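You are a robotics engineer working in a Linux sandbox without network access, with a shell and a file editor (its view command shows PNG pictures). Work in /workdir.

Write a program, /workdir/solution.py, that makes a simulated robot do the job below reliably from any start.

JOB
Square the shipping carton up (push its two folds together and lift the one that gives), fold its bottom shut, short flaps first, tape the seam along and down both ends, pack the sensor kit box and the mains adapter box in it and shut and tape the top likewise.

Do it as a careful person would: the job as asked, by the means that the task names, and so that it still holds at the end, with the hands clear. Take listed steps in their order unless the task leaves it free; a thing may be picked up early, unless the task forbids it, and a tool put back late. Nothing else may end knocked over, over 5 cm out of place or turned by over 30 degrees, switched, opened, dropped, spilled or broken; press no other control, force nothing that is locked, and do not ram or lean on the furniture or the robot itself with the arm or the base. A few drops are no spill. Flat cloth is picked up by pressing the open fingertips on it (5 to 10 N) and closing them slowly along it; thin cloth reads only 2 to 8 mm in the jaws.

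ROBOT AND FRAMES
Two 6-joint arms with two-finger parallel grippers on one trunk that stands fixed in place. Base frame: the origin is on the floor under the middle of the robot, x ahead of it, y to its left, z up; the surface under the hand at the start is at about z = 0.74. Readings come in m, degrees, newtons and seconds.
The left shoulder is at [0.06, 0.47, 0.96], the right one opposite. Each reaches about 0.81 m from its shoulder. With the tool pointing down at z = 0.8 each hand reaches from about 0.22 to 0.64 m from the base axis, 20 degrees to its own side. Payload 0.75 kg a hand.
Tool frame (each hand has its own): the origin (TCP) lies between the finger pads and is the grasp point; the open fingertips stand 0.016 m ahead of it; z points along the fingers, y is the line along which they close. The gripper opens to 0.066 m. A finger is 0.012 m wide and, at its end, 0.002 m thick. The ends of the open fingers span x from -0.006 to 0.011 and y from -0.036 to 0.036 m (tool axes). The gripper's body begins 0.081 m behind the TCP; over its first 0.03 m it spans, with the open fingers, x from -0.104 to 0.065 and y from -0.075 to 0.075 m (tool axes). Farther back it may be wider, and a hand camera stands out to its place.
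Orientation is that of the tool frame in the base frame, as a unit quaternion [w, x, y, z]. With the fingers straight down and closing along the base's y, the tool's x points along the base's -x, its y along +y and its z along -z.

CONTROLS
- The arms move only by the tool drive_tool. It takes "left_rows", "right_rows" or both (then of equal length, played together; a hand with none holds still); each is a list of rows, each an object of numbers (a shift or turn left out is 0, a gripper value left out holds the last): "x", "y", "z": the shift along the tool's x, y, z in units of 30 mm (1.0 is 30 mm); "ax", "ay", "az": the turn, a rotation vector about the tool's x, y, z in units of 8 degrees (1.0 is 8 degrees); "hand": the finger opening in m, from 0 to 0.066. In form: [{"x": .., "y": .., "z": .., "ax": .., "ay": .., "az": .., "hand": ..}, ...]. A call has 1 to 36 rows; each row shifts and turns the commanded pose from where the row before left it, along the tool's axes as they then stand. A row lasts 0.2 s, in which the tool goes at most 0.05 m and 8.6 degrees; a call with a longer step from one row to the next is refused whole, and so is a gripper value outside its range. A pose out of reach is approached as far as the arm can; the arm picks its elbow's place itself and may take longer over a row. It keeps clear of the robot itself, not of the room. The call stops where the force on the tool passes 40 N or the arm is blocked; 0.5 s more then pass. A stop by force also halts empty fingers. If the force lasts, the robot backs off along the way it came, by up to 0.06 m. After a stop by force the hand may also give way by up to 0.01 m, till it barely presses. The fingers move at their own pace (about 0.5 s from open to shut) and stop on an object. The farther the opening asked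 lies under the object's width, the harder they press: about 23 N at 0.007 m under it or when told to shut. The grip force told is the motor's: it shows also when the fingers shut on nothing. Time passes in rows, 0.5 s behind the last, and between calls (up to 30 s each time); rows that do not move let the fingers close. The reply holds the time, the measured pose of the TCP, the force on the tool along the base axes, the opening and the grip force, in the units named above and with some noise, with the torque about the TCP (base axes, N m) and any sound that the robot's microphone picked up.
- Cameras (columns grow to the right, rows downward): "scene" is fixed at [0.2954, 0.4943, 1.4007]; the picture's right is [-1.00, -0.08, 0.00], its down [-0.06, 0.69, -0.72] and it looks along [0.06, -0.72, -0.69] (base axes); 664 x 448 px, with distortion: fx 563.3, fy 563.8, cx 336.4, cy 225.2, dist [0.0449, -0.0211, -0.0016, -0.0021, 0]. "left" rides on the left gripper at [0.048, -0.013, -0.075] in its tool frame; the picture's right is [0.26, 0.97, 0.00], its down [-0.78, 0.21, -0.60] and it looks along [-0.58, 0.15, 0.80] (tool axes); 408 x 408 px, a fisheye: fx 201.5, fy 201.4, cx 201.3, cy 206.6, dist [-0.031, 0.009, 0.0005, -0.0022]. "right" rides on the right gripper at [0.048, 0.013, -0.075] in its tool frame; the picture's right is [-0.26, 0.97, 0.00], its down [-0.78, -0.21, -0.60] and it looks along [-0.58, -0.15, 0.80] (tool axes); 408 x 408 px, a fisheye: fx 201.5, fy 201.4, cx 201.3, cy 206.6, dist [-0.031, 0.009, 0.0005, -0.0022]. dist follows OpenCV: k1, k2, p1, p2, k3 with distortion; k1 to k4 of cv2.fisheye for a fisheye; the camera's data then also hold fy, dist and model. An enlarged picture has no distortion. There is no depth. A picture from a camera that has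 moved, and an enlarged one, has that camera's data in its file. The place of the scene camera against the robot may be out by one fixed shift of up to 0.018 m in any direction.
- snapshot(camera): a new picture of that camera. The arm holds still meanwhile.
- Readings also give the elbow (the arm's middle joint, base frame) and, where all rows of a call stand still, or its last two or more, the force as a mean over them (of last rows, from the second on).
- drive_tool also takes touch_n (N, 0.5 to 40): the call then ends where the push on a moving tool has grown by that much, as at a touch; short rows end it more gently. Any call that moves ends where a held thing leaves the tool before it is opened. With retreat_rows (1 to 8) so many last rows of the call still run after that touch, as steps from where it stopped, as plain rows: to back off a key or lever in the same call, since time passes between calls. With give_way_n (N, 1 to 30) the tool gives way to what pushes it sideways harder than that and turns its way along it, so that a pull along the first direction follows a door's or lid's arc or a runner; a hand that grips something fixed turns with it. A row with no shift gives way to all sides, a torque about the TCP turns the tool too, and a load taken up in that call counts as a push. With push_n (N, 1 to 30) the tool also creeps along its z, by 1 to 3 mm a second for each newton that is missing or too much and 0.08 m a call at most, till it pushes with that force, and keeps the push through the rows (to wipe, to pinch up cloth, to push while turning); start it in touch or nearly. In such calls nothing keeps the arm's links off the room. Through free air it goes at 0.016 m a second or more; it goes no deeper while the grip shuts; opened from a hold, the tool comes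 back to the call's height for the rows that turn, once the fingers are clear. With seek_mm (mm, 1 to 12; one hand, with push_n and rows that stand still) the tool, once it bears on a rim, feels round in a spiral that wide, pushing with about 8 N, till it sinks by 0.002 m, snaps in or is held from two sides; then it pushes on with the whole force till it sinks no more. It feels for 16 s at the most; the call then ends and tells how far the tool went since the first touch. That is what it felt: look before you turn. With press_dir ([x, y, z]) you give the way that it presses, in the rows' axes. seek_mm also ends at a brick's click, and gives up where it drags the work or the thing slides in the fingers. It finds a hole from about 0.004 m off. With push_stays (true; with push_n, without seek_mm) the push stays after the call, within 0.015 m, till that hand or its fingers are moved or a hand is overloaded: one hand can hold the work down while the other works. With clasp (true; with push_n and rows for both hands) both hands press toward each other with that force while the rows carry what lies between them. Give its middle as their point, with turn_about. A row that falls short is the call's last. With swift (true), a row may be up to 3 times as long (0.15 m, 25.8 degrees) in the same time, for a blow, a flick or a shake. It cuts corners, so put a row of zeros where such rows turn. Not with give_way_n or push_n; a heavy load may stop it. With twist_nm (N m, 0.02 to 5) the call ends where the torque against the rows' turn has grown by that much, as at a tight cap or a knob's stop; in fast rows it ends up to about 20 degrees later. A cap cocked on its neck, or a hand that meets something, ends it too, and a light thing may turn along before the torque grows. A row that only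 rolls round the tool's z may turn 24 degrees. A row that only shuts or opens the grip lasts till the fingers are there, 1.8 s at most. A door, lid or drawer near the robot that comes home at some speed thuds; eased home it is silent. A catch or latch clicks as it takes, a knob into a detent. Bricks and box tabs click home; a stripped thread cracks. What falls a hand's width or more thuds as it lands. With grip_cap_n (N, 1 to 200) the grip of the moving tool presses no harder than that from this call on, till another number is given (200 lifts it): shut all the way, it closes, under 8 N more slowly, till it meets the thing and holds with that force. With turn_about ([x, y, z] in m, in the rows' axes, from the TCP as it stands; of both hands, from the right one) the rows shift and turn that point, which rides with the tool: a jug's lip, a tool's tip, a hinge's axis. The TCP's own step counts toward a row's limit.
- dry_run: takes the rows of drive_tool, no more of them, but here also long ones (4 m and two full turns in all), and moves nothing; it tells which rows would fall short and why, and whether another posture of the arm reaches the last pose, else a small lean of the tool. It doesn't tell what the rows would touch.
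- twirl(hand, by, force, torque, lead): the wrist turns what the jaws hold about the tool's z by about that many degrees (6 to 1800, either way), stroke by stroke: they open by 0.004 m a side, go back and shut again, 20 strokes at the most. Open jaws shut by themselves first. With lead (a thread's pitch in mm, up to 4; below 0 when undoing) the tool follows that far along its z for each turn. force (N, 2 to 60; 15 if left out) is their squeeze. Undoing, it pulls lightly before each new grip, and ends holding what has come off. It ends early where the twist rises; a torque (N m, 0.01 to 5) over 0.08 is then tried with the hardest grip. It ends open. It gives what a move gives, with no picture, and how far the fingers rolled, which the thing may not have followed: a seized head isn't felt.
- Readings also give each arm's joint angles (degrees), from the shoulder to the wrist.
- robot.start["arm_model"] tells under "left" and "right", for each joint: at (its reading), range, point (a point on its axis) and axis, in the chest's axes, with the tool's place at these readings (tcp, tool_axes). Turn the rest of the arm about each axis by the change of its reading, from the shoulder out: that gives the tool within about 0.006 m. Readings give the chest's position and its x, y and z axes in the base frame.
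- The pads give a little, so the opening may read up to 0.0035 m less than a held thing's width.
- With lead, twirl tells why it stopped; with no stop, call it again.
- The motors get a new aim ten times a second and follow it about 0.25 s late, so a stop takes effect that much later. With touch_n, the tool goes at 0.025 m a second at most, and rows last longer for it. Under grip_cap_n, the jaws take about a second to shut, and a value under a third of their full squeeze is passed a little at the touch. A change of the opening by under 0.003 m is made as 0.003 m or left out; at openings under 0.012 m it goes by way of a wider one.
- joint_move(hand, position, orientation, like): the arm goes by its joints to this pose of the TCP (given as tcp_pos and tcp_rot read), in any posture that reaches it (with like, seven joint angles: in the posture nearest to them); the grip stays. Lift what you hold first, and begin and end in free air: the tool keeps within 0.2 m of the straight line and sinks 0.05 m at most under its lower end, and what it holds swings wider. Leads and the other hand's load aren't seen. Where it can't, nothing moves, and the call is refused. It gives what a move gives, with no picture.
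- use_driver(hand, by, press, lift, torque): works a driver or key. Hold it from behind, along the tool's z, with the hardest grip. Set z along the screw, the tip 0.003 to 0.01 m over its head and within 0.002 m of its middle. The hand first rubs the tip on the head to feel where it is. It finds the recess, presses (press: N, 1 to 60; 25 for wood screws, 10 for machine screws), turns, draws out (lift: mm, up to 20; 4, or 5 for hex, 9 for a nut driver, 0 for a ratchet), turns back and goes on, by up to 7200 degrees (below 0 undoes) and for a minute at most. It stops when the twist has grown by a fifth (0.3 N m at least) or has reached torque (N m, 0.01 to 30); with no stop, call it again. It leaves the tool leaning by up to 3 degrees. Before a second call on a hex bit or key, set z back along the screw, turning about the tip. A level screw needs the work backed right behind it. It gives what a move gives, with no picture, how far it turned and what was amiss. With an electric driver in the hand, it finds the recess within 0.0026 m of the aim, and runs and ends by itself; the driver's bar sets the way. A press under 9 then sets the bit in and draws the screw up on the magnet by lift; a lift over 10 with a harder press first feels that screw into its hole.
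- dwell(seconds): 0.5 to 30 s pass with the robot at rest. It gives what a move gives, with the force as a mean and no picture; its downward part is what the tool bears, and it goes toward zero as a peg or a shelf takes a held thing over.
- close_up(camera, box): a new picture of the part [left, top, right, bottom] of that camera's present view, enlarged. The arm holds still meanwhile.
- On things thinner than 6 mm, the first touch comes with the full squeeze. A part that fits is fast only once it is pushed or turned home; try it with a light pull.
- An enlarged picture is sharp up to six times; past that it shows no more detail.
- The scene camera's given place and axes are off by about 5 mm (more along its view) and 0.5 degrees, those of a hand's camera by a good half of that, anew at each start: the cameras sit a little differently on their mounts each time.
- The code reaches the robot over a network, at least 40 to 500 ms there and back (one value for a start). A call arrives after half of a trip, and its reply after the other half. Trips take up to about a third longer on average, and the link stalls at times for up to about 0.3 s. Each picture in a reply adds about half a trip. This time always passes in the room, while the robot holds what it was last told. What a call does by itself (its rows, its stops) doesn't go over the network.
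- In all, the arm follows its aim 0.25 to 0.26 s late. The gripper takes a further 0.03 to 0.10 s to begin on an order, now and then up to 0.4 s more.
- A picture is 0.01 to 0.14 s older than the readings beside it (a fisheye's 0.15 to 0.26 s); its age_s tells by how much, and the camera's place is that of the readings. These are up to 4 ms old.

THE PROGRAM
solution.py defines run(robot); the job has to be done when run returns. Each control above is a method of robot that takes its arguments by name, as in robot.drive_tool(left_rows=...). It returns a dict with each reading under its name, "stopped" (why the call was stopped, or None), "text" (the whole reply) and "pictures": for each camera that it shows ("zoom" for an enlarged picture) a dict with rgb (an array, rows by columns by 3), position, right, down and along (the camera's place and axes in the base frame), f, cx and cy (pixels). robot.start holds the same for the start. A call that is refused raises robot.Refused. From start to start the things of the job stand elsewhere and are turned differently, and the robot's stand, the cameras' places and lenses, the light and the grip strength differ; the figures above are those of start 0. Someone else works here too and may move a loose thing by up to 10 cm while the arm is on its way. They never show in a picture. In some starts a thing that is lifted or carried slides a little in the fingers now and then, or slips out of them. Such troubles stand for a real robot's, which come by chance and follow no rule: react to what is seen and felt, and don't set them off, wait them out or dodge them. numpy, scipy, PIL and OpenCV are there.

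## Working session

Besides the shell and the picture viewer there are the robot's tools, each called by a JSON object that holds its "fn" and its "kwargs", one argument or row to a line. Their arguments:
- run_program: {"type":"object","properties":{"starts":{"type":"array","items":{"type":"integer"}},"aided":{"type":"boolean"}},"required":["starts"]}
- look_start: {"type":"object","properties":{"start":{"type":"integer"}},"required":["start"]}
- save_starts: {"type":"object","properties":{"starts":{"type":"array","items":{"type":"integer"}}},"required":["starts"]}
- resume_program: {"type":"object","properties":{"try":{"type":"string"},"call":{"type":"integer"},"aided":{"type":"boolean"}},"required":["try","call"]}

Start 0 reads:
time_s: 0.0
left_tcp_pos: [0.2848, 0.0491, 1.071]
left_tcp_rot: [-0.006, 0.004, 1.0, 0.01]
left_force: [0.6, -1.0, -0.8]
left_wrist_torque: [0.03, 0.0, 0.01]
left_grip_width: 0.0661
left_gripper_force: 0.0
left_joint angles: [61.9, 27.3, 0.0, 48.9, 0.1, 105.1, 61.5]
left_elbow: [0.15, 0.302, 1.199]
right_tcp_pos: [0.4234, -0.3069, 1.0389]
right_tcp_rot: [-0.01, -0.002, 1.0, -0.004]
right_force: [0.4, -0.1, 0.8]
right_wrist_torque: [0.0, 0.06, -0.02]
right_grip_width: 0.0661
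right_gripper_force: 0.1
right_joint angles: [24.2, 8.4, 0.0, 83.4, 0.0, 89.4, 23.9]
right_elbow: [0.154, -0.4279, 1.2479]
chest position: [0.0001, 0.0001, 0.9601]
chest axes: [[1.0, 0.0, 0.0], [0.0, 1.0, 0.0], [0.0, 0.0, 1.0]]
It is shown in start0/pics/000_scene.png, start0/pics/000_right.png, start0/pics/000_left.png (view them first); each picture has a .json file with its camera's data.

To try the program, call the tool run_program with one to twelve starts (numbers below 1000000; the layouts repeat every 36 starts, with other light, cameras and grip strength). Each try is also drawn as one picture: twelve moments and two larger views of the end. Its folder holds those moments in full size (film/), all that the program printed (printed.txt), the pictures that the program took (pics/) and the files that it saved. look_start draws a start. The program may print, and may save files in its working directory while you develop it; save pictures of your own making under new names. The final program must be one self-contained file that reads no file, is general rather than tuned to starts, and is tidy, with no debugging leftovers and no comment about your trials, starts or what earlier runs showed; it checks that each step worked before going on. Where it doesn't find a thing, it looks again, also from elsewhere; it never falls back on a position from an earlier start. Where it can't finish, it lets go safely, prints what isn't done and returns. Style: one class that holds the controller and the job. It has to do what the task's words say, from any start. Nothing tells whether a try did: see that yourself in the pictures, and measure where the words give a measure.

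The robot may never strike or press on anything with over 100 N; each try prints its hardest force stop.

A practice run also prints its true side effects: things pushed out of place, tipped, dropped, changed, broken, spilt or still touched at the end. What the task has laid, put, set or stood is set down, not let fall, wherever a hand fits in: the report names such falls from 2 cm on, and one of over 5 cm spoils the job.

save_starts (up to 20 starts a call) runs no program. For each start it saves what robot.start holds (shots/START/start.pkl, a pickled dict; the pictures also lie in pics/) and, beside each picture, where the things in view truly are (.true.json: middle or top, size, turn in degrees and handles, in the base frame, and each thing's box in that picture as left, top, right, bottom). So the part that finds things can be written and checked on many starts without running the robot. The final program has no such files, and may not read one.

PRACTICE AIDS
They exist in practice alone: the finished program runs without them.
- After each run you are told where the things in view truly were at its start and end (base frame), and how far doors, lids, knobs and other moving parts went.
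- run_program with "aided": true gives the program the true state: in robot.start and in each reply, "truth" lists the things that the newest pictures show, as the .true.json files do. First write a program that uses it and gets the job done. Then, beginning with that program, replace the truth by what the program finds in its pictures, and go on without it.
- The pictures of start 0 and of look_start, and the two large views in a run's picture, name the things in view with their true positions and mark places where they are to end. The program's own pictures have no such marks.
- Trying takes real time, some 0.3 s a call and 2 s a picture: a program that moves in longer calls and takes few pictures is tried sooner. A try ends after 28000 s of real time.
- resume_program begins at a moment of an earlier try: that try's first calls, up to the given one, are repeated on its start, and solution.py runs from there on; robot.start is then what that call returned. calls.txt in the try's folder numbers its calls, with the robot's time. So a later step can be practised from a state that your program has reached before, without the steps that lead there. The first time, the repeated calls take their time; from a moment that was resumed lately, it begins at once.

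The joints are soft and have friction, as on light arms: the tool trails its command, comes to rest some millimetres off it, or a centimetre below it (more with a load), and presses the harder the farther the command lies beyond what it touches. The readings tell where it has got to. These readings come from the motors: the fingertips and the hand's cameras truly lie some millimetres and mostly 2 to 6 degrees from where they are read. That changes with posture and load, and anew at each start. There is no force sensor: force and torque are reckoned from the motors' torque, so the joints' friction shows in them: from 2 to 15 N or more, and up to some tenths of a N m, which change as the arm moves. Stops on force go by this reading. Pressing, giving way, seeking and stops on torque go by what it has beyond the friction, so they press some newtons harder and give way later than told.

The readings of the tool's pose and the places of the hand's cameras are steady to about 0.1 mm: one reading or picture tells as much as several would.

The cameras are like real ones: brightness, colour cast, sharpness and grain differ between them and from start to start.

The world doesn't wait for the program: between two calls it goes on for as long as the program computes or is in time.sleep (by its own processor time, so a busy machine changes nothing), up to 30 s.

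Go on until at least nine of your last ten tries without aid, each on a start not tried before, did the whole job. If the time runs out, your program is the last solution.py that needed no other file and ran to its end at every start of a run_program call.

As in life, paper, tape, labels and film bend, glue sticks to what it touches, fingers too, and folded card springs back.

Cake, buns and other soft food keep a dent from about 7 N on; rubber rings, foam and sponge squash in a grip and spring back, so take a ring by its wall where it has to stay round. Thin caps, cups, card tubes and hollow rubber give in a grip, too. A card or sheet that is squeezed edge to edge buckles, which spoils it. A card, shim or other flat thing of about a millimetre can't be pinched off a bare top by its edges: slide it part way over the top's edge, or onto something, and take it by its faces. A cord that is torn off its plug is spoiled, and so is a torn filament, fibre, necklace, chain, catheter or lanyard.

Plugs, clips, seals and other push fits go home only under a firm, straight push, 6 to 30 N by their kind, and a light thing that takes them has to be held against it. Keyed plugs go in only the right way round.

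```bash
cd /workdir; ls -laR . | head -50; cat start0/pics/*.json; nproc; free -g; python3 -V
```

```text
.:
total 16
drwxr-xr-x  4 agent agent 4096 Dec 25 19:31 .
drwxr-xr-x 22 root  root  4096 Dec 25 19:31 ..
drwxr-xr-x  2 agent agent 4096 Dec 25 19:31 pics
drwxr-xr-x  3 agent agent 4096 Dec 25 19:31 start0

./pics:
total 8
drwxr-xr-x 2 agent agent 4096 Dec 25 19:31 .
drwxr-xr-x 4 agent agent 4096 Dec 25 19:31 ..

./start0:
total 12
drwxr-xr-x 3 agent agent 4096 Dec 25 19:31 .
drwxr-xr-x 4 agent agent 4096 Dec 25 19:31 ..
drwxr-xr-x 2 agent agent 4096 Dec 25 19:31 pics

./start0/pics:
total 964
drwxr-xr-x 2 agent agent   4096 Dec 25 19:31 .
drwxr-xr-x 3 agent agent   4096 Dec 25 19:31 ..
-rw-r--r-- 1 agent agent    271 Jan  1  1970 000_left.json
-rw-r--r-- 1 agent agent 263308 Jan  1  1970 000_left.png
-rw-r--r-- 1 agent agent    275 Jan  1  1970 000_right.json
-rw-r--r-- 1 agent agent 218528 Jan  1  1970 000_right.png
-rw-r--r-- 1 agent agent    278 Jan  1  1970 000_scene.json
-rw-r--r-- 1 agent agent 477011 Jan  1  1970 000_scene.png
{"position": [0.2376, 0.0354, 1.1457], "right": [-0.2504, 0.9679, 0.0208], "down": [0.7837, 0.19, 0.5914], "along": [0.5685, 0.1644, -0.8061], "f": 201.5, "cx": 201.3, "cy": 206.6, "fy": 201.4, "dist": [-0.031, 0.009, 0.0005, -0.0022], "model": "fisheye", "age_s": 0.225}{"position": [0.3768, -0.2933, 1.1143], "right": [0.2518, 0.9677, -0.0141], "down": [0.7882, -0.1965, 0.5832], "along": [0.5616, -0.158, -0.8122], "f": 201.5, "cx": 201.3, "cy": 206.6, "fy": 201.4, "dist": [-0.031, 0.009, 0.0005, -0.0022], "model": "fisheye", "age_s": 0.207}{"position": [0.2954, 0.4943, 1.4007], "right": [-0.9964, -0.0844, 0.0], "down": [-0.0583, 0.6882, -0.7232], "along": [0.061, -0.7206, -0.6907], "f": 563.3, "cx": 336.4, "cy": 225.2, "fy": 563.8, "dist":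 [0.0449, -0.0211, -0.0016, -0.0021, 0], "model": "radial", "age_s": 0.024}2
               total        used        free      shared  buff/cache   available
Mem:               3           0           3           0           0           3
Swap:              0           0           0
Python 3.13.15
```

View /workdir/start0/pics/000_scene.png

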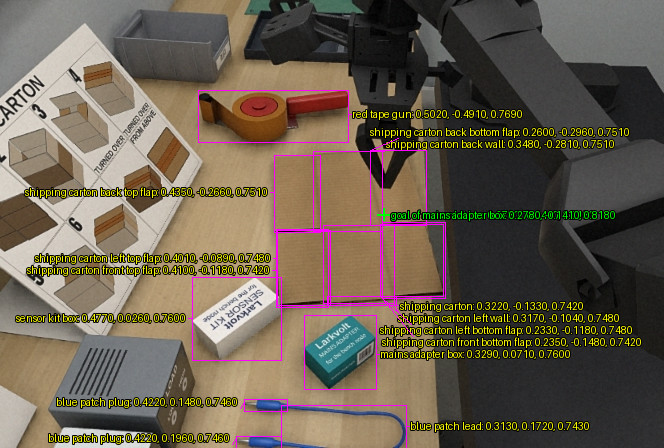

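View /workdir/start0/pics/000_right.png

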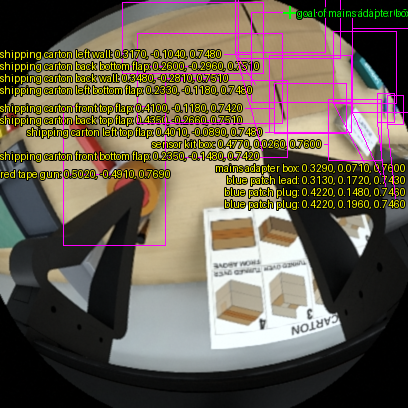

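View /workdir/start0/pics/000_left.png

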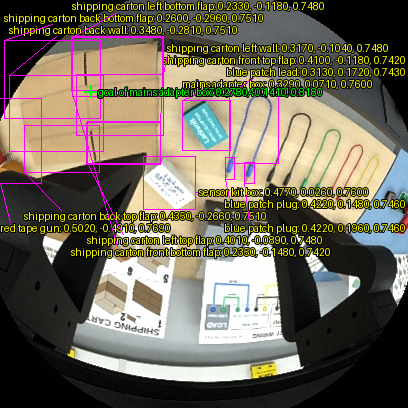

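{"fn": "save_starts", "kwargs": {
  "starts": [0,1,2,3,4,5,6,7,8,9,10,11,12,13,14,15,16,17]
}}

```text
shots/0: start.pkl, pics/000_scene.true.json, pics/000_right.true.json, pics/000_left.true.json
shots/1: start.pkl, pics/000_scene.true.json, pics/000_right.true.json, pics/000_left.true.json
shots/2: start.pkl, pics/000_scene.true.json, pics/000_right.true.json, pics/000_left.true.json
shots/3: start.pkl, pics/000_scene.true.json, pics/000_right.true.json, pics/000_left.true.json
shots/4: start.pkl, pics/000_scene.true.json, pics/000_right.true.json, pics/000_left.true.json
shots/5: start.pkl, pics/000_scene.true.json, pics/000_right.true.json, pics/000_left.true.json
shots/6: start.pkl, pics/000_scene.true.json, pics/000_right.true.json, pics/000_left.true.json
shots/7: start.pkl, pics/000_scene.true.json, pics/000_right.true.json, pics/000_left.true.json
shots/8: start.pkl, pics/000_scene.true.json, pics/000_right.true.json, pics/000_left.true.json
shots/9: start.pkl, pics/000_scene.true.json, pics/000_right.true.json, pics/000_left.true.json
shots/10: start.pkl, pics/000_scene.true.json, pics/000_right.true.json, pics/000_left.true.json
shots/11: start.pkl, pics/000_scene.true.json, pics/000_right.true.json, pics/000_left.true.json
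shots/12: start.pkl, pics/000_scene.true.json, pics/000_right.true.json, pics/000_left.true.json
shots/13: start.pkl, pics/000_scene.true.json, pics/000_right.true.json, pics/000_left.true.json
shots/14: start.pkl, pics/000_scene.true.json, pics/000_right.true.json, pics/000_left.true.json
shots/15: start.pkl, pics/000_scene.true.json, pics/000_right.true.json, pics/000_left.true.json
shots/16: start.pkl, pics/000_scene.true.json, pics/000_right.true.json, pics/000_left.true.json
shots/17: start.pkl, pics/000_scene.true.json, pics/000_right.true.json, pics/000_left.true.json
```

{"fn": "save_starts", "kwargs": {
  "starts": [18,19,20,21,22,23,24,25,26,27,28,29,30,31,32,33,34,35]
}}

```text
shots/18: start.pkl, pics/000_scene.true.json, pics/000_right.true.json, pics/000_left.true.json
shots/19: start.pkl, pics/000_scene.true.json, pics/000_right.true.json, pics/000_left.true.json
shots/20: start.pkl, pics/000_scene.true.json, pics/000_right.true.json, pics/000_left.true.json
shots/21: start.pkl, pics/000_scene.true.json, pics/000_right.true.json, pics/000_left.true.json
shots/22: start.pkl, pics/000_scene.true.json, pics/000_right.true.json, pics/000_left.true.json
shots/23: start.pkl, pics/000_scene.true.json, pics/000_right.true.json, pics/000_left.true.json
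shots/24: start.pkl, pics/000_scene.true.json, pics/000_right.true.json, pics/000_left.true.json
shots/25: start.pkl, pics/000_scene.true.json, pics/000_right.true.json, pics/000_left.true.json
shots/26: start.pkl, pics/000_scene.true.json, pics/000_right.true.json, pics/000_left.true.json
shots/27: start.pkl, pics/000_scene.true.json, pics/000_right.true.json, pics/000_left.true.json
shots/28: start.pkl, pics/000_scene.true.json, pics/000_right.true.json, pics/000_left.true.json
shots/29: start.pkl, pics/000_scene.true.json, pics/000_right.true.json, pics/000_left.true.json
shots/30: start.pkl, pics/000_scene.true.json, pics/000_right.true.json, pics/000_left.true.json
shots/31: start.pkl, pics/000_scene.true.json, pics/000_right.true.json, pics/000_left.true.json
shots/32: start.pkl, pics/000_scene.true.json, pics/000_right.true.json, pics/000_left.true.json
shots/33: start.pkl, pics/000_scene.true.json, pics/000_right.true.json, pics/000_left.true.json
shots/34: start.pkl, pics/000_scene.true.json, pics/000_right.true.json, pics/000_left.true.json
shots/35: start.pkl, pics/000_scene.true.json, pics/000_right.true.json, pics/000_left.true.json
```

```bash
cd /workdir; ls -R shots/0; cat shots/0/pics/000_scene.true.json; echo; python3 -c "
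import pickle
d=pickle.load(open('shots/0/start.pkl','rb'))
for k,v in d.items():
    if k=='pictures':
        for c,p in v.items(): print(c,{a:(b if a!='rgb' else b.shape) for a,b in p.items()})
    else: print(k,v)
"; pip list 2>/dev/null
```

```text
shots/0:
pics
start.pkl

shots/0/pics:
000_left.json
000_left.png
000_left.true.json
000_right.json
000_right.png
000_right.true.json
000_scene.json
000_scene.png
000_scene.true.json
{"time_s": 0.0, "things": [{"name": "shipping carton", "centre": [0.322, -0.133, 0.742], "size": [0.21, 0.101, 0.004], "yaw": -80.0, "tilt": 0, "foot_top_z": [0.74, 0.743], "box": [327, 296, 396, 305]}, {"name": "sensor kit box", "centre": [0.477, 0.026, 0.76], "size": [0.11, 0.054, 0.04], "yaw": 50.0, "tilt": 0, "foot_top_z": [0.74, 0.78], "box": [192, 277, 281, 360]}, {"name": "shipping carton inside", "top": [0.278, -0.141, 0.818], "size": [0.198, 0.138], "yaw": -80.0}, {"name": "mains adapter box", "centre": [0.329, 0.071, 0.76], "size": [0.082, 0.05, 0.04], "yaw": -134.0, "tilt": 0, "foot_top_z": [0.74, 0.78], "box": [304, 315, 376, 389]}, {"name": "shipping carton back top flap", "centre": [0.435, -0.266, 0.751], "handles": [[0.464, -0.261, 0.751]], "moves": "turns", "axis": [-0.17, 0.99, 0.0], "pivot": [0.397, -0.273, 0.751], "now": 0.0, "shut_open": [90.0, 0.0], "box": [274, 155, 320, 232]}, {"name": "shipping carton back wall", "centre": [0.348, -0.281, 0.751], "moves": "turns", "axis": [-0.99, -0.17, 0.0], "pivot": [0.365, -0.385, 0.749], "now": 178.0, "shut_open": [90.0, 0.0], "box": [313, 151, 382, 231]}, {"name": "shipping carton back bottom flap", "centre": [0.26, -0.296, 0.751], "handles": [[0.236, -0.335, 0.751]], "moves": "turns", "axis": [0.17, -0.99, 0.0], "pivot": [0.298, -0.29, 0.751], "now": 0.0, "shut_open": [90.0, 0.0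], "box": [370, 150, 426, 225]}, {"name": "red tape gun", "centre": [0.502, -0.491, 0.769], "size": [0.307, 0.125, 0.058], "yaw": 17.0, "tilt": 0, "foot_top_z": [0.74, 0.798], "handles": [[0.418, -0.535, 0.769]], "box": [198, 90, 348, 142]}, {"name": "blue patch lead", "centre": [0.313, 0.172, 0.743], "corners": [[0.25, 0.187, 0.742], [0.251, 0.152, 0.742], [0.391, 0.148, 0.746], [0.391, 0.196, 0.746]], "top_z": 0.746, "box": [281, 405, 406, 450]}, {"name": "shipping carton front top flap", "centre": [0.41, -0.118, 0.742], "handles": [[0.439, -0.113, 0.742]], "moves": "turns", "axis": [0.17, -0.99, 0.0], "pivot": [0.372, -0.125, 0.742], "now": 0.0, "shut_open": [90.0, 0.0], "box": [276, 229, 328, 307]}, {"name": "shipping carton left wall", "centre": [0.317, -0.104, 0.748], "moves": "turns", "axis": [-0.99, -0.17, 0.0], "pivot": [0.33, -0.178, 0.749], "now": 2.0, "shut_open": [90.0, 0.0], "box": [323, 225, 394, 303]}, {"name": "blue patch plug", "centre": [0.422, 0.148, 0.746], "size": [0.012, 0.012, 0.046], "yaw": -90.0, "tilt": 90, "foot_top_z": [0.74, 0.752], "box": [244, 399, 287, 411]}, {"name": "shipping carton left bottom flap", "centre": [0.233, -0.118, 0.748], "handles": [[0.208, -0.147, 0.749]], "moves": "turns", "axis": [0.17, -0.98, 0.03], "pivot": [0.271, -0.112, 0.748], "now": 0.0, "shut_open": [90.0, 0.0], "box": [380, 224, 443, 296]}, {"name": "shipping carton left top flap", "centre": [0.401, -0.089, 0.748], "handles": [[0.43, -0.084, 0.748]], "moves": "turns", "axis": [-0.17, 0.98, -0.03], "pivot": [0.363, -0.096, 0.748], "now": 0.0, "shut_open": [90.0, 0.0], "box": [277, 230, 330, 305]}, {"name": "blue patch plug", "centre": [0.422, 0.196, 0.746], "size": [0.012, 0.012, 0.046], "yaw": -90.0, "tilt": 90, "foot_top_z": [0.74, 0.752], "box": [236, 436, 281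, 448]}, {"name": "shipping carton front bottom flap", "centre": [0.235, -0.148, 0.742], "handles": [[0.2, -0.12, 0.742]], "moves": "turns", "axis": [-0.17, 0.99, 0.0], "pivot": [0.272, -0.142, 0.742], "now": 0.0, "shut_open": [90.0, 0.0], "box": [382, 222, 445, 298]}]}
stopped None
text time_s: 0.0
left_tcp_pos: [0.2848, 0.0491, 1.071]
left_tcp_rot: [-0.006, 0.004, 1.0, 0.01]
left_force: [0.6, -1.0, -0.8]
left_wrist_torque: [0.03, 0.0, 0.01]
left_grip_width: 0.0661
left_gripper_force: 0.0
left_joint angles: [61.9, 27.3, 0.0, 48.9, 0.1, 105.1, 61.5]
left_elbow: [0.15, 0.302, 1.199]
right_tcp_pos: [0.4234, -0.3069, 1.0389]
right_tcp_rot: [-0.01, -0.002, 1.0, -0.004]
right_force: [0.4, -0.1, 0.8]
right_wrist_torque: [0.0, 0.06, -0.02]
right_grip_width: 0.0661
right_gripper_force: 0.1
right_joint angles: [24.2, 8.4, 0.0, 83.4, 0.0, 89.4, 23.9]
right_elbow: [0.154, -0.4279, 1.2479]
chest position: [0.0001, 0.0001, 0.9601]
chest axes: [[1.0, 0.0, 0.0], [0.0, 1.0, 0.0], [0.0, 0.0, 1.0]]
time_s 0.0
left_tcp_pos [0.2848, 0.0491, 1.071]
left_tcp_rot [-0.006, 0.004, 1.0, 0.01]
left_force [0.6, -1.0, -0.8]
left_wrist_torque [0.03, 0.0, 0.01]
left_grip_width 0.0661
left_gripper_force 0.0
left_joint angles [61.9, 27.3, 0.0, 48.9, 0.1, 105.1, 61.5]
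left_elbow [0.15, 0.302, 1.199]
right_tcp_pos [0.4234, -0.3069, 1.0389]
right_tcp_rot [-0.01, -0.002, 1.0, -0.004]
right_force [0.4, -0.1, 0.8]
right_wrist_torque [0.0, 0.06, -0.02]
right_grip_width 0.0661
right_gripper_force 0.1
right_joint angles [24.2, 8.4, 0.0, 83.4, 0.0, 89.4, 23.9]
right_elbow [0.154, -0.4279, 1.2479]
chest position [0.0001, 0.0001, 0.9601]
chest axes [[1.0, 0.0, 0.0], [0.0, 1.0, 0.0], [0.0, 0.0, 1.0]]
scene {'position': array([0.2954, 0.4943, 1.4007]), 'right': array([-0.9964, -0.0844,  0.    ]), 'down': array([-0.0583,  0.6882, -0.7232]), 'along': array([ 0.061 , -0.7206, -0.6907]), 'f': 563.3, 'cx': 336.4, 'cy': 225.2, 'fy': 563.8, 'dist': array([ 0.0449, -0.0211, -0.0016, -0.0021,  0.    ]), 'model': 'radial', 'age_s': 0.024, 'rgb': (448, 664, 3)}
right {'position': array([ 0.3768, -0.2933,  1.1143]), 'right': array([ 0.2518,  0.9677, -0.0141]), 'down': array([ 0.7882, -0.1965,  0.5832]), 'along': array([ 0.5616, -0.158 , -0.8122]), 'f': 201.5, 'cx': 201.3, 'cy': 206.6, 'fy': 201.4, 'dist': array([-0.031 ,  0.009 ,  0.0005, -0.0022]), 'model': 'fisheye', 'age_s': 0.207, 'rgb': (408, 408, 3)}
left {'position': array([0.2376, 0.0354, 1.1457]), 'right': array([-0.2504,  0.9679,  0.0208]), 'down': array([0.7837, 0.19  , 0.5914]), 'along': array([ 0.5685,  0.1644, -0.8061]), 'f': 201.5, 'cx': 201.3, 'cy': 206.6, 'fy': 201.4, 'dist': array([-0.031 ,  0.009 ,  0.0005, -0.0022]), 'model': 'fisheye', 'age_s': 0.225, 'rgb': (408, 408, 3)}
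arm_model {'left': {'at': [61.87, 27.31, 0.0, 48.89, 0.07, 105.13, 61.47], 'range': [[-175.0, 175.0], [-104.0, 70.0], [0.0, 0.0], [2.0, 178.0], [-175.0, 175.0], [-105.0, 126.0], [-175.0, 175.0]], 'point': [[0.06, 0.47, -0.0481], [0.06, 0.47, 0.0], [0.06, 0.47, 0.0], [0.1498, 0.3019, 0.2392], [0.2414, 0.1306, 0.2869], [0.2872, 0.045, 0.3107], [0.2859, 0.0471, 0.206]], 'axis': [[0.0, 0.0, -1.0], [0.8819, 0.4715, 0.0], [0.0, 0.0, 0.0], [0.8819, 0.4715, 0.0], [-0.4579, 0.8565, -0.2384], [0.882, 0.4712, -0.0012], [0.012, -0.02, 0.9997]], 'slides': [False, False, False, False, False, False, False], 'tcp': [0.2849, 0.049, 0.111], 'tool_axes': [[-0.9999, 0.0063, 0.0114], [0.0066, 0.9998, 0.0199], [-0.0112, 0.02, -0.9997]]}, 'right': {'at': [24.16, 8.39, 0.0, 83.42, 0.02, 89.41, 23.92], 'range': [[-175.0, 175.0], [-104.0, 70.0], [0.0, 0.0], [2.0, 178.0], [-175.0, 175.0], [-105.0, 126.0], [-175.0, 175.0]], 'point': [[0.06, -0.47, -0.048], [0.06, -0.47, 0.0], [0.06, -0.47, 0.0], [0.1537, -0.428, 0.2881], [0.3361, -0.3461, 0.2818], [0.4273, -0.3052, 0.2786], [0.4252, -0.3061, 0.1739]], 'axis': [[0.0, 0.0, 1.0], [-0.4094, 0.9124, 0.0], [0.0, 0.0, 0.0], [-0.4094, 0.9124, 0.0], [0.9119, 0.4091, -0.0316], [-0.4093, 0.9124, 0.0004], [-0.0197, -0.0084, -0.9998]], 'slides': [False, False, False, False, False, False, False], 'tcp': [0.4234, -0.3069, 0.0789], 'tool_axes': [[-0.9998, -0.0033, 0.0189], [-0.0035, 1.0, -0.0084], [-0.0189, -0.0084, -0.9998]]}}
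```

View /workdir/shots/0/pics/000_scene.png

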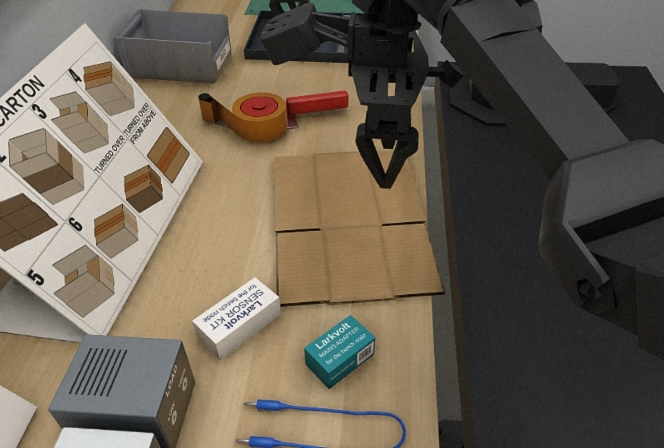

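```bash
cd /workdir; mkdir -p tmp; cat > tmp/mont.py <<'E'
import cv2, numpy as np, sys
def mont(files, cols, scale=1.0, out='tmp/m.png', labels=None):
    ims=[]
    for i,f in enumerate(files):
        im=cv2.imread(f) if isinstance(f,str) else f.copy()
        im=cv2.resize(im,None,fx=scale,fy=scale,interpolation=cv2.INTER_AREA if scale<1 else cv2.INTER_CUBIC)
        if labels: cv2.putText(im,str(labels[i]),(5,20),0,0.6,(0,255,255),2)
        ims.append(im)
    h=max(i.shape[0] for i in ims); w=max(i.shape[1] for i in ims)
    rows=(len(ims)+cols-1)//cols
    M=np.zeros((rows*h,cols*w,3),np.uint8)
    for k,im in enumerate(ims):
        M[k//cols*h:k//cols*h+im.shape[0],k%cols*w:k%cols*w+im.shape[1]]=im
    cv2.imwrite(out,M)
E
python3 -c "
import sys; sys.path.insert(0,'tmp')
from mont import mont
for k in range(3):
    r=range(12*k,12*k+12)
    mont([f'shots/{i}/pics/000_scene.png' for i in r],3,0.8,f'tmp/m{k}.png',list(r))
"
python3 - <<'E'
import json,pickle
for i in range(36):
    t={}
    for c in ['scene','left','right']:
        for x in json.load(open(f'/workdir/shots/{i}/pics/000_{c}.true.json'))['things']: t[x['name']]=x
    d=pickle.load(open(f'/workdir/shots/{i}/start.pkl','rb'))
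    s=f'{i} '
    for n in ['shipping carton','shipping carton inside','sensor kit box','mains adapter box','red tape gun']:
        x=t.get(n)
        if x: s+=f"| {x.get('centre',x.get('top'))} {x['size']} {x['yaw']} "
        else: s+='| none '
    print(s)
    print('    ',d['pictures']['scene']['position'],d['pictures']['scene']['along'],d['pictures']['scene']['f'],d['chest position'], [n for n in t if 'carton' not in n])
E
```

```text
0 | [0.322, -0.133, 0.742] [0.21, 0.101, 0.004] -80.0 | [0.278, -0.141, 0.818] [0.198, 0.138] -80.0 | [0.477, 0.026, 0.76] [0.11, 0.054, 0.04] 50.0 | [0.329, 0.071, 0.76] [0.082, 0.05, 0.04] -134.0 | [0.502, -0.491, 0.769] [0.307, 0.125, 0.058] 17.0 
     [0.2954 0.4943 1.4007] [ 0.061  -0.7206 -0.6907] 563.3 [0.0001, 0.0001, 0.9601] ['sensor kit box', 'mains adapter box', 'red tape gun', 'blue patch lead', 'blue patch plug']
1 | none | [0.36, -0.11, 0.818] [0.198, 0.138] -115.0 | [0.577, 0.056, 0.76] [0.11, 0.054, 0.04] 149.0 | [0.334, 0.047, 0.76] [0.082, 0.05, 0.04] 2.0 | [0.473, -0.444, 0.769] [0.307, 0.125, 0.058] 22.0 
     [-0.6854  1.0429  2.0225] [ 0.6326 -0.5006 -0.591 ] 591.2 [0.0001, -0.0, 0.96] ['sensor kit box', 'mains adapter box', 'burnt power module', 'red tape gun', 'long thumb nut', 'green patch plug', 'green patch lead']
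2 | none | [0.387, -0.061, 0.818] [0.198, 0.138] -93.0 | [0.597, 0.17, 0.76] [0.11, 0.054, 0.04] -23.0 | [0.41, 0.118, 0.76] [0.082, 0.05, 0.04] -165.0 | none 
     [0.1934 0.063  1.7046] [ 0.2901 -0.0696 -0.9545] 465.4 [0.0001, 0.0001, 0.9599] ['sensor kit box', 'mains adapter box', 'blue patch plug', 'blue patch lead', 'black patch plug', 'black patch lead']
3 | [0.315, -0.06, 0.742] [0.21, 0.101, 0.004] -62.0 | [0.276, -0.08, 0.818] [0.198, 0.138] -62.0 | [0.423, 0.161, 0.76] [0.11, 0.054, 0.04] -7.0 | [0.566, 0.133, 0.76] [0.082, 0.05, 0.04] -2.0 | none 
     [-0.0518 -0.2526  1.9967] [ 0.3613  0.1767 -0.9156] 591.2 [-0.0001, 0.0, 0.96] ['sensor kit box', 'mains adapter box', 'blue patch plug', 'blue patch lead', 'black patch plug']
4 | [0.423, -0.111, 0.742] [0.21, 0.101, 0.004] -53.0 | [0.387, -0.138, 0.818] [0.198, 0.138] -53.0 | [0.372, 0.152, 0.76] [0.11, 0.054, 0.04] 2.0 | [0.318, 0.075, 0.76] [0.082, 0.05, 0.04] 9.0 | none 
     [0.0253 0.272  1.5818] [ 0.4133 -0.4171 -0.8094] 473.7 [0.0001, -0.0, 0.96] ['sensor kit box', 'mains adapter box', 'blue patch lead', 'blue patch plug', 'black patch lead']
5 | [0.488, -0.084, 0.742] [0.21, 0.101, 0.004] -76.0 | [0.445, -0.095, 0.818] [0.198, 0.138] -76.0 | [0.598, 0.155, 0.76] [0.11, 0.054, 0.04] 5.0 | [0.33, 0.155, 0.76] [0.082, 0.05, 0.04] 144.0 | none 
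     [ 0.158  -0.5088  1.5927] [ 0.2822  0.5474 -0.7878] 514.4 [0.0001, 0.0001, 0.9598] ['sensor kit box', 'mains adapter box', 'blue patch lead', 'blue patch plug', 'black patch plug', 'black patch lead']
6 | [0.376, -0.065, 0.742] [0.21, 0.101, 0.004] -90.0 | [0.331, -0.065, 0.818] [0.198, 0.138] -90.0 | [0.6, 0.076, 0.76] [0.11, 0.054, 0.04] 90.0 | [0.329, 0.132, 0.76] [0.082, 0.05, 0.04] 146.0 | none 
     [-0.0357  0.4074  1.4472] [ 0.4513 -0.573  -0.6841] 568.5 [0.0, -0.0, 0.9602] ['sensor kit box', 'mains adapter box', 'blue patch plug', 'blue patch lead', 'black patch plug']
7 | none | [0.399, -0.103, 0.818] [0.198, 0.138] -101.0 | [0.593, 0.103, 0.76] [0.11, 0.054, 0.04] -71.0 | [0.626, -0.127, 0.76] [0.082, 0.05, 0.04] -15.0 | none 
     [ 0.2616 -0.7345  1.3515] [ 0.2304  0.7707 -0.594 ] 501.2 [0.0001, -0.0001, 0.9601] ['sensor kit box', 'mains adapter box', 'blue patch lead', 'blue patch plug']
8 | [0.301, -0.06, 0.742] [0.21, 0.101, 0.004] -86.0 | [0.256, -0.063, 0.818] [0.198, 0.138] -86.0 | [0.557, 0.033, 0.76] [0.11, 0.054, 0.04] 124.0 | [0.351, 0.135, 0.76] [0.082, 0.05, 0.04] 126.0 | none 
     [ 0.1616 -1.0218  1.6132] [ 0.2483  0.7456 -0.6184] 591.2 [0.0, -0.0001, 0.96] ['sensor kit box', 'mains adapter box', 'blue patch plug', 'blue patch lead', 'black patch plug', 'black patch lead']
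9 | none | [0.406, -0.058, 0.818] [0.198, 0.138] -90.0 | [0.631, 0.087, 0.76] [0.11, 0.054, 0.04] 86.0 | [0.5, 0.184, 0.76] [0.082, 0.05, 0.04] 149.0 | none 
     [ 0.3773 -0.5663  1.4933] [ 0.0865  0.6397 -0.7638] 459.4 [0.0001, 0.0001, 0.96] ['sensor kit box', 'mains adapter box', 'blue patch lead', 'blue patch plug']
10 | [0.462, -0.032, 0.742] [0.21, 0.101, 0.004] -83.0 | [0.418, -0.037, 0.818] [0.198, 0.138] -83.0 | [0.616, 0.174, 0.76] [0.11, 0.054, 0.04] 36.0 | [0.454, 0.146, 0.76] [0.082, 0.05, 0.04] 169.0 | none 
     [0.02   0.689  1.6716] [ 0.384  -0.4358 -0.814 ] 434.3 [-0.0, -0.0001, 0.9601] ['sensor kit box', 'mains adapter box', 'burnt power module', 'green patch lead', 'green patch plug', 'long thumb nut']
11 | [0.403, -0.12, 0.742] [0.21, 0.101, 0.004] -67.0 | [0.362, -0.138, 0.818] [0.198, 0.138] -67.0 | [0.574, 0.022, 0.76] [0.11, 0.054, 0.04] 119.0 | [0.346, 0.149, 0.76] [0.082, 0.05, 0.04] -57.0 | none 
     [ 0.2061 -0.7584  1.3824] [ 0.2677  0.7416 -0.6151] 533.0 [-0.0, -0.0001, 0.96] ['sensor kit box', 'mains adapter box', 'blue patch plug', 'blue patch lead']
12 | [0.373, -0.101, 0.742] [0.21, 0.101, 0.004] -76.0 | [0.33, -0.111, 0.818] [0.198, 0.138] -76.0 | [0.672, 0.113, 0.76] [0.11, 0.054, 0.04] 12.0 | [0.447, 0.099, 0.76] [0.082, 0.05, 0.04] 166.0 | none 
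     [ 0.1308 -0.6849  1.4484] [ 0.3642  0.6632 -0.6538] 493.4 [-0.0001, 0.0, 0.9598] ['sensor kit box', 'mains adapter box', 'blue patch lead']
13 | [0.298, 0.028, 0.742] [0.21, 0.101, 0.004] -82.0 | [0.254, 0.021, 0.818] [0.198, 0.138] -82.0 | [0.649, 0.098, 0.76] [0.11, 0.054, 0.04] 167.0 | [0.454, 0.112, 0.76] [0.082, 0.05, 0.04] 88.0 | none 
     [0.0948 0.4736 1.5496] [ 0.2955 -0.5884 -0.7526] 576.2 [-0.0002, -0.0, 0.9599] ['sensor kit box', 'mains adapter box', 'blue patch plug', 'black patch plug', 'blue patch lead', 'black patch lead', 'green patch plug']
14 | none | [0.368, -0.139, 0.818] [0.198, 0.138] -82.0 | [0.562, 0.087, 0.76] [0.11, 0.054, 0.04] -118.0 | [0.357, 0.054, 0.76] [0.082, 0.05, 0.04] -177.0 | none 
     [ 0.164  -0.7997  1.8135] [ 0.2075  0.5793 -0.7883] 591.2 [-0.0002, -0.0, 0.9601] ['sensor kit box', 'mains adapter box', 'blue patch lead', 'blue patch plug']
15 | [0.442, -0.112, 0.742] [0.21, 0.101, 0.004] -56.0 | [0.405, -0.137, 0.818] [0.198, 0.138] -56.0 | [0.389, 0.086, 0.76] [0.11, 0.054, 0.04] 147.0 | [0.588, 0.082, 0.76] [0.082, 0.05, 0.04] 89.0 | [0.444, -0.476, 0.769] [0.307, 0.125, 0.058] 16.0 
     [-0.0981  0.9209  1.9009] [ 0.3554 -0.5625 -0.7465] 591.2 [0.0001, 0.0, 0.96] ['sensor kit box', 'mains adapter box', 'burnt power module', 'long thumb nut', 'red tape gun', 'green patch plug']
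16 | [0.36, -0.047, 0.742] [0.21, 0.101, 0.004] -108.0 | [0.318, -0.033, 0.818] [0.198, 0.138] -108.0 | [0.533, 0.071, 0.76] [0.11, 0.054, 0.04] 166.0 | [0.556, 0.17, 0.76] [0.082, 0.05, 0.04] -99.0 | none 
     [-0.0821  0.3502  1.4802] [ 0.518  -0.4556 -0.7239] 591.2 [-0.0001, -0.0001, 0.9598] ['sensor kit box', 'mains adapter box', 'blue patch plug', 'blue patch lead', 'black patch plug']
17 | [0.428, -0.208, 0.742] [0.21, 0.101, 0.004] -80.0 | [0.384, -0.216, 0.818] [0.198, 0.138] -80.0 | [0.572, 0.004, 0.76] [0.11, 0.054, 0.04] -118.0 | [0.315, 0.05, 0.76] [0.082, 0.05, 0.04] 147.0 | none 
     [ 0.129  -0.8028  1.4346] [ 0.3602  0.6686 -0.6505] 561.9 [0.0, -0.0001, 0.96] ['sensor kit box', 'mains adapter box', 'blue patch plug']
18 | [0.375, -0.165, 0.742] [0.21, 0.101, 0.004] -90.0 | [0.331, -0.165, 0.818] [0.198, 0.138] -90.0 | [0.591, -0.046, 0.76] [0.11, 0.054, 0.04] 163.0 | [0.478, 0.074, 0.76] [0.082, 0.05, 0.04] 139.0 | none 
     [ 0.1241 -0.775   1.406 ] [ 0.3616  0.6834 -0.6343] 529.1 [-0.0, -0.0002, 0.9599] ['sensor kit box', 'mains adapter box', 'blue patch lead', 'blue patch plug']
19 | [0.425, 0.035, 0.742] [0.21, 0.101, 0.004] -90.0 | [0.381, 0.035, 0.818] [0.198, 0.138] -90.0 | [0.455, 0.224, 0.76] [0.11, 0.054, 0.04] -77.0 | [0.364, 0.238, 0.76] [0.082, 0.05, 0.04] -67.0 | none 
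     [ 0.2069 -0.848   1.6571] [ 0.1988  0.7282 -0.6559] 591.2 [-0.0, 0.0, 0.9602] ['sensor kit box', 'mains adapter box', 'blue patch plug', 'black patch plug', 'blue patch lead', 'black patch lead']
20 | [0.445, -0.134, 0.742] [0.21, 0.101, 0.004] -93.0 | [0.4, -0.131, 0.818] [0.198, 0.138] -93.0 | [0.529, 0.039, 0.76] [0.11, 0.054, 0.04] -173.0 | [0.363, 0.081, 0.76] [0.082, 0.05, 0.04] -167.0 | [0.46, -0.514, 0.769] [0.307, 0.125, 0.058] -7.0 
     [0.0116 0.7694 1.6409] [ 0.3724 -0.5713 -0.7314] 483.0 [0.0002, -0.0, 0.9599] ['sensor kit box', 'mains adapter box', 'burnt power module', 'long thumb nut', 'module cooler', 'red tape gun']
21 | [0.308, -0.161, 0.742] [0.21, 0.101, 0.004] -106.0 | [0.266, -0.148, 0.818] [0.198, 0.138] -106.0 | [0.469, 0.001, 0.76] [0.11, 0.054, 0.04] 163.0 | [0.308, 0.019, 0.76] [0.082, 0.05, 0.04] 133.0 | [0.409, -0.49, 0.769] [0.307, 0.125, 0.058] 13.0 
     [0.1381 0.3374 1.4858] [ 0.2071 -0.6313 -0.7473] 591.2 [0.0002, 0.0, 0.9599] ['sensor kit box', 'mains adapter box', 'red tape gun', 'blue patch plug', 'blue patch lead', 'black patch plug']
22 | [0.375, -0.065, 0.742] [0.21, 0.101, 0.004] -90.0 | [0.331, -0.065, 0.818] [0.198, 0.138] -90.0 | [0.607, 0.089, 0.76] [0.11, 0.054, 0.04] 70.0 | [0.493, 0.121, 0.76] [0.082, 0.05, 0.04] 139.0 | none 
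     [-0.0903  1.2701  1.6242] [ 0.3001 -0.8    -0.5196] 591.2 [-0.0001, 0.0001, 0.9601] ['sensor kit box', 'mains adapter box', 'burnt power module', 'long thumb nut', 'green patch plug', 'green patch lead']
23 | [0.294, -0.127, 0.742] [0.21, 0.101, 0.004] -82.0 | [0.25, -0.133, 0.818] [0.198, 0.138] -82.0 | [0.356, 0.083, 0.76] [0.11, 0.054, 0.04] -57.0 | [0.5, 0.002, 0.76] [0.082, 0.05, 0.04] 88.0 | none 
     [ 0.2255 -0.604   1.5541] [ 0.0896  0.5547 -0.8272] 510.6 [0.0001, -0.0001, 0.9601] ['sensor kit box', 'mains adapter box', 'blue patch plug', 'blue patch lead']
24 | [0.386, -0.093, 0.742] [0.21, 0.101, 0.004] 10.0 | [0.393, -0.137, 0.818] [0.198, 0.138] 10.0 | [0.558, 0.184, 0.76] [0.11, 0.054, 0.04] -6.0 | [0.344, 0.107, 0.76] [0.082, 0.05, 0.04] -163.0 | [0.438, -0.33, 0.769] [0.307, 0.125, 0.058] 15.0 
     [ 0.2609 -0.6245  1.5022] [ 0.1962  0.701  -0.6857] 580.8 [-0.0002, 0.0, 0.9599] ['sensor kit box', 'mains adapter box', 'blue patch plug', 'blue patch lead', 'red tape gun']
25 | [0.375, -0.065, 0.742] [0.21, 0.101, 0.004] -90.0 | [0.331, -0.065, 0.818] [0.198, 0.138] -90.0 | [0.575, 0.0, 0.76] [0.11, 0.054, 0.04] 139.0 | [0.343, 0.174, 0.76] [0.082, 0.05, 0.04] -34.0 | none 
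     [0.1395 0.1882 1.6778] [ 0.2492 -0.2742 -0.9288] 404.2 [-0.0001, 0.0, 0.9599] ['sensor kit box', 'mains adapter box', 'blue patch plug', 'blue patch lead', 'black patch plug', 'black patch lead']
26 | [0.279, -0.125, 0.742] [0.21, 0.101, 0.004] -62.0 | [0.24, -0.145, 0.818] [0.198, 0.138] -62.0 | [0.454, 0.072, 0.76] [0.11, 0.054, 0.04] -55.0 | [0.316, 0.069, 0.76] [0.082, 0.05, 0.04] 156.0 | none 
     [-0.2141  0.619   2.1632] [ 0.3406 -0.4799 -0.8085] 591.2 [-0.0001, 0.0, 0.9601] ['sensor kit box', 'mains adapter box', 'blue patch plug', 'blue patch lead', 'black patch plug']
27 | [0.466, 0.049, 0.742] [0.21, 0.101, 0.004] -93.0 | [0.422, 0.052, 0.818] [0.198, 0.138] -93.0 | [0.597, 0.203, 0.76] [0.11, 0.054, 0.04] 45.0 | [0.469, 0.222, 0.76] [0.082, 0.05, 0.04] -69.0 | none 
     [ 0.1894 -0.8535  1.6176] [ 0.2696  0.7352 -0.6219] 591.2 [-0.0, -0.0001, 0.96] ['sensor kit box', 'mains adapter box', 'blue patch lead', 'blue patch plug', 'black patch lead', 'black patch plug']
28 | [0.425, 0.035, 0.742] [0.21, 0.101, 0.004] -90.0 | [0.381, 0.035, 0.818] [0.198, 0.138] -90.0 | [0.585, 0.25, 0.76] [0.11, 0.054, 0.04] 30.0 | [0.407, 0.242, 0.76] [0.082, 0.05, 0.04] -161.0 | none 
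     [0.0629 0.4469 1.5413] [ 0.4375 -0.4783 -0.7615] 558.2 [-0.0002, 0.0, 0.96] ['sensor kit box', 'mains adapter box', 'blue patch lead', 'blue patch plug', 'black patch plug', 'black patch lead']
29 | none | [0.415, -0.045, 0.818] [0.198, 0.138] -113.0 | [0.558, 0.121, 0.76] [0.11, 0.054, 0.04] -165.0 | [0.408, 0.143, 0.76] [0.082, 0.05, 0.04] 48.0 | none 
     [ 0.2953 -0.5523  1.5346] [ 0.1711  0.5958 -0.7847] 508.4 [-0.0001, 0.0001, 0.9601] ['sensor kit box', 'mains adapter box', 'blue patch lead', 'blue patch plug', 'black patch lead', 'black patch plug']
30 | none | [0.447, -0.065, 0.818] [0.198, 0.138] -114.0 | [0.49, 0.166, 0.76] [0.11, 0.054, 0.04] -52.0 | [0.309, 0.117, 0.76] [0.082, 0.05, 0.04] 68.0 | none 
     [ 0.0229 -0.9475  1.6206] [ 0.2994  0.7436 -0.5978] 591.2 [0.0, -0.0, 0.96] ['sensor kit box', 'mains adapter box', 'blue patch lead', 'blue patch plug', 'black patch plug', 'black patch lead']
31 | none | [0.357, -0.091, 0.818] [0.198, 0.138] -93.0 | [0.5, 0.14, 0.76] [0.11, 0.054, 0.04] -59.0 | [0.255, 0.102, 0.76] [0.082, 0.05, 0.04] -3.0 | none 
     [ 0.2457 -0.7315  1.4559] [ 0.2086  0.7203 -0.6616] 519.8 [-0.0, 0.0001, 0.9599] ['sensor kit box', 'mains adapter box', 'blue patch plug', 'blue patch lead']
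32 | none | [0.323, -0.085, 0.818] [0.198, 0.138] -125.0 | [0.514, 0.106, 0.76] [0.11, 0.054, 0.04] 128.0 | [0.376, 0.103, 0.76] [0.082, 0.05, 0.04] -18.0 | [0.453, -0.438, 0.769] [0.307, 0.125, 0.058] -1.0 
     [-0.2723  0.5935  2.1146] [ 0.4273 -0.4442 -0.7875] 591.2 [0.0001, -0.0002, 0.9601] ['sensor kit box', 'mains adapter box', 'blue patch plug', 'blue patch lead', 'black patch plug', 'red tape gun']
33 | [0.335, -0.114, 0.742] [0.21, 0.101, 0.004] -58.0 | [0.297, -0.137, 0.818] [0.198, 0.138] -58.0 | [0.546, 0.122, 0.76] [0.11, 0.054, 0.04] 80.0 | [0.326, 0.07, 0.76] [0.082, 0.05, 0.04] -152.0 | none 
     [0.2293 0.5768 1.2949] [ 0.2518 -0.7903 -0.5586] 591.2 [-0.0002, -0.0, 0.9601] ['sensor kit box', 'mains adapter box', 'blue patch plug', 'blue patch lead', 'black patch plug']
34 | [0.348, -0.168, 0.742] [0.21, 0.101, 0.004] -102.0 | [0.304, -0.158, 0.818] [0.198, 0.138] -102.0 | [0.457, 0.053, 0.76] [0.11, 0.054, 0.04] 166.0 | [0.316, 0.087, 0.76] [0.082, 0.05, 0.04] 148.0 | [0.413, -0.506, 0.769] [0.307, 0.125, 0.058] -2.0 
     [0.2327 0.5459 1.3175] [ 0.2063 -0.7737 -0.5991] 591.2 [0.0002, -0.0001, 0.9598] ['sensor kit box', 'mains adapter box', 'blue patch plug', 'red tape gun', 'blue patch lead']
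35 | none | [0.379, -0.086, 0.818] [0.198, 0.138] -90.0 | [0.405, 0.135, 0.76] [0.11, 0.054, 0.04] 50.0 | [0.304, 0.153, 0.76] [0.082, 0.05, 0.04] -92.0 | none 
     [ 0.0882 -0.6779  1.4153] [ 0.4342  0.6383 -0.6356] 585.3 [0.0, 0.0, 0.9602] ['sensor kit box', 'mains adapter box', 'blue patch plug', 'blue patch lead']
```

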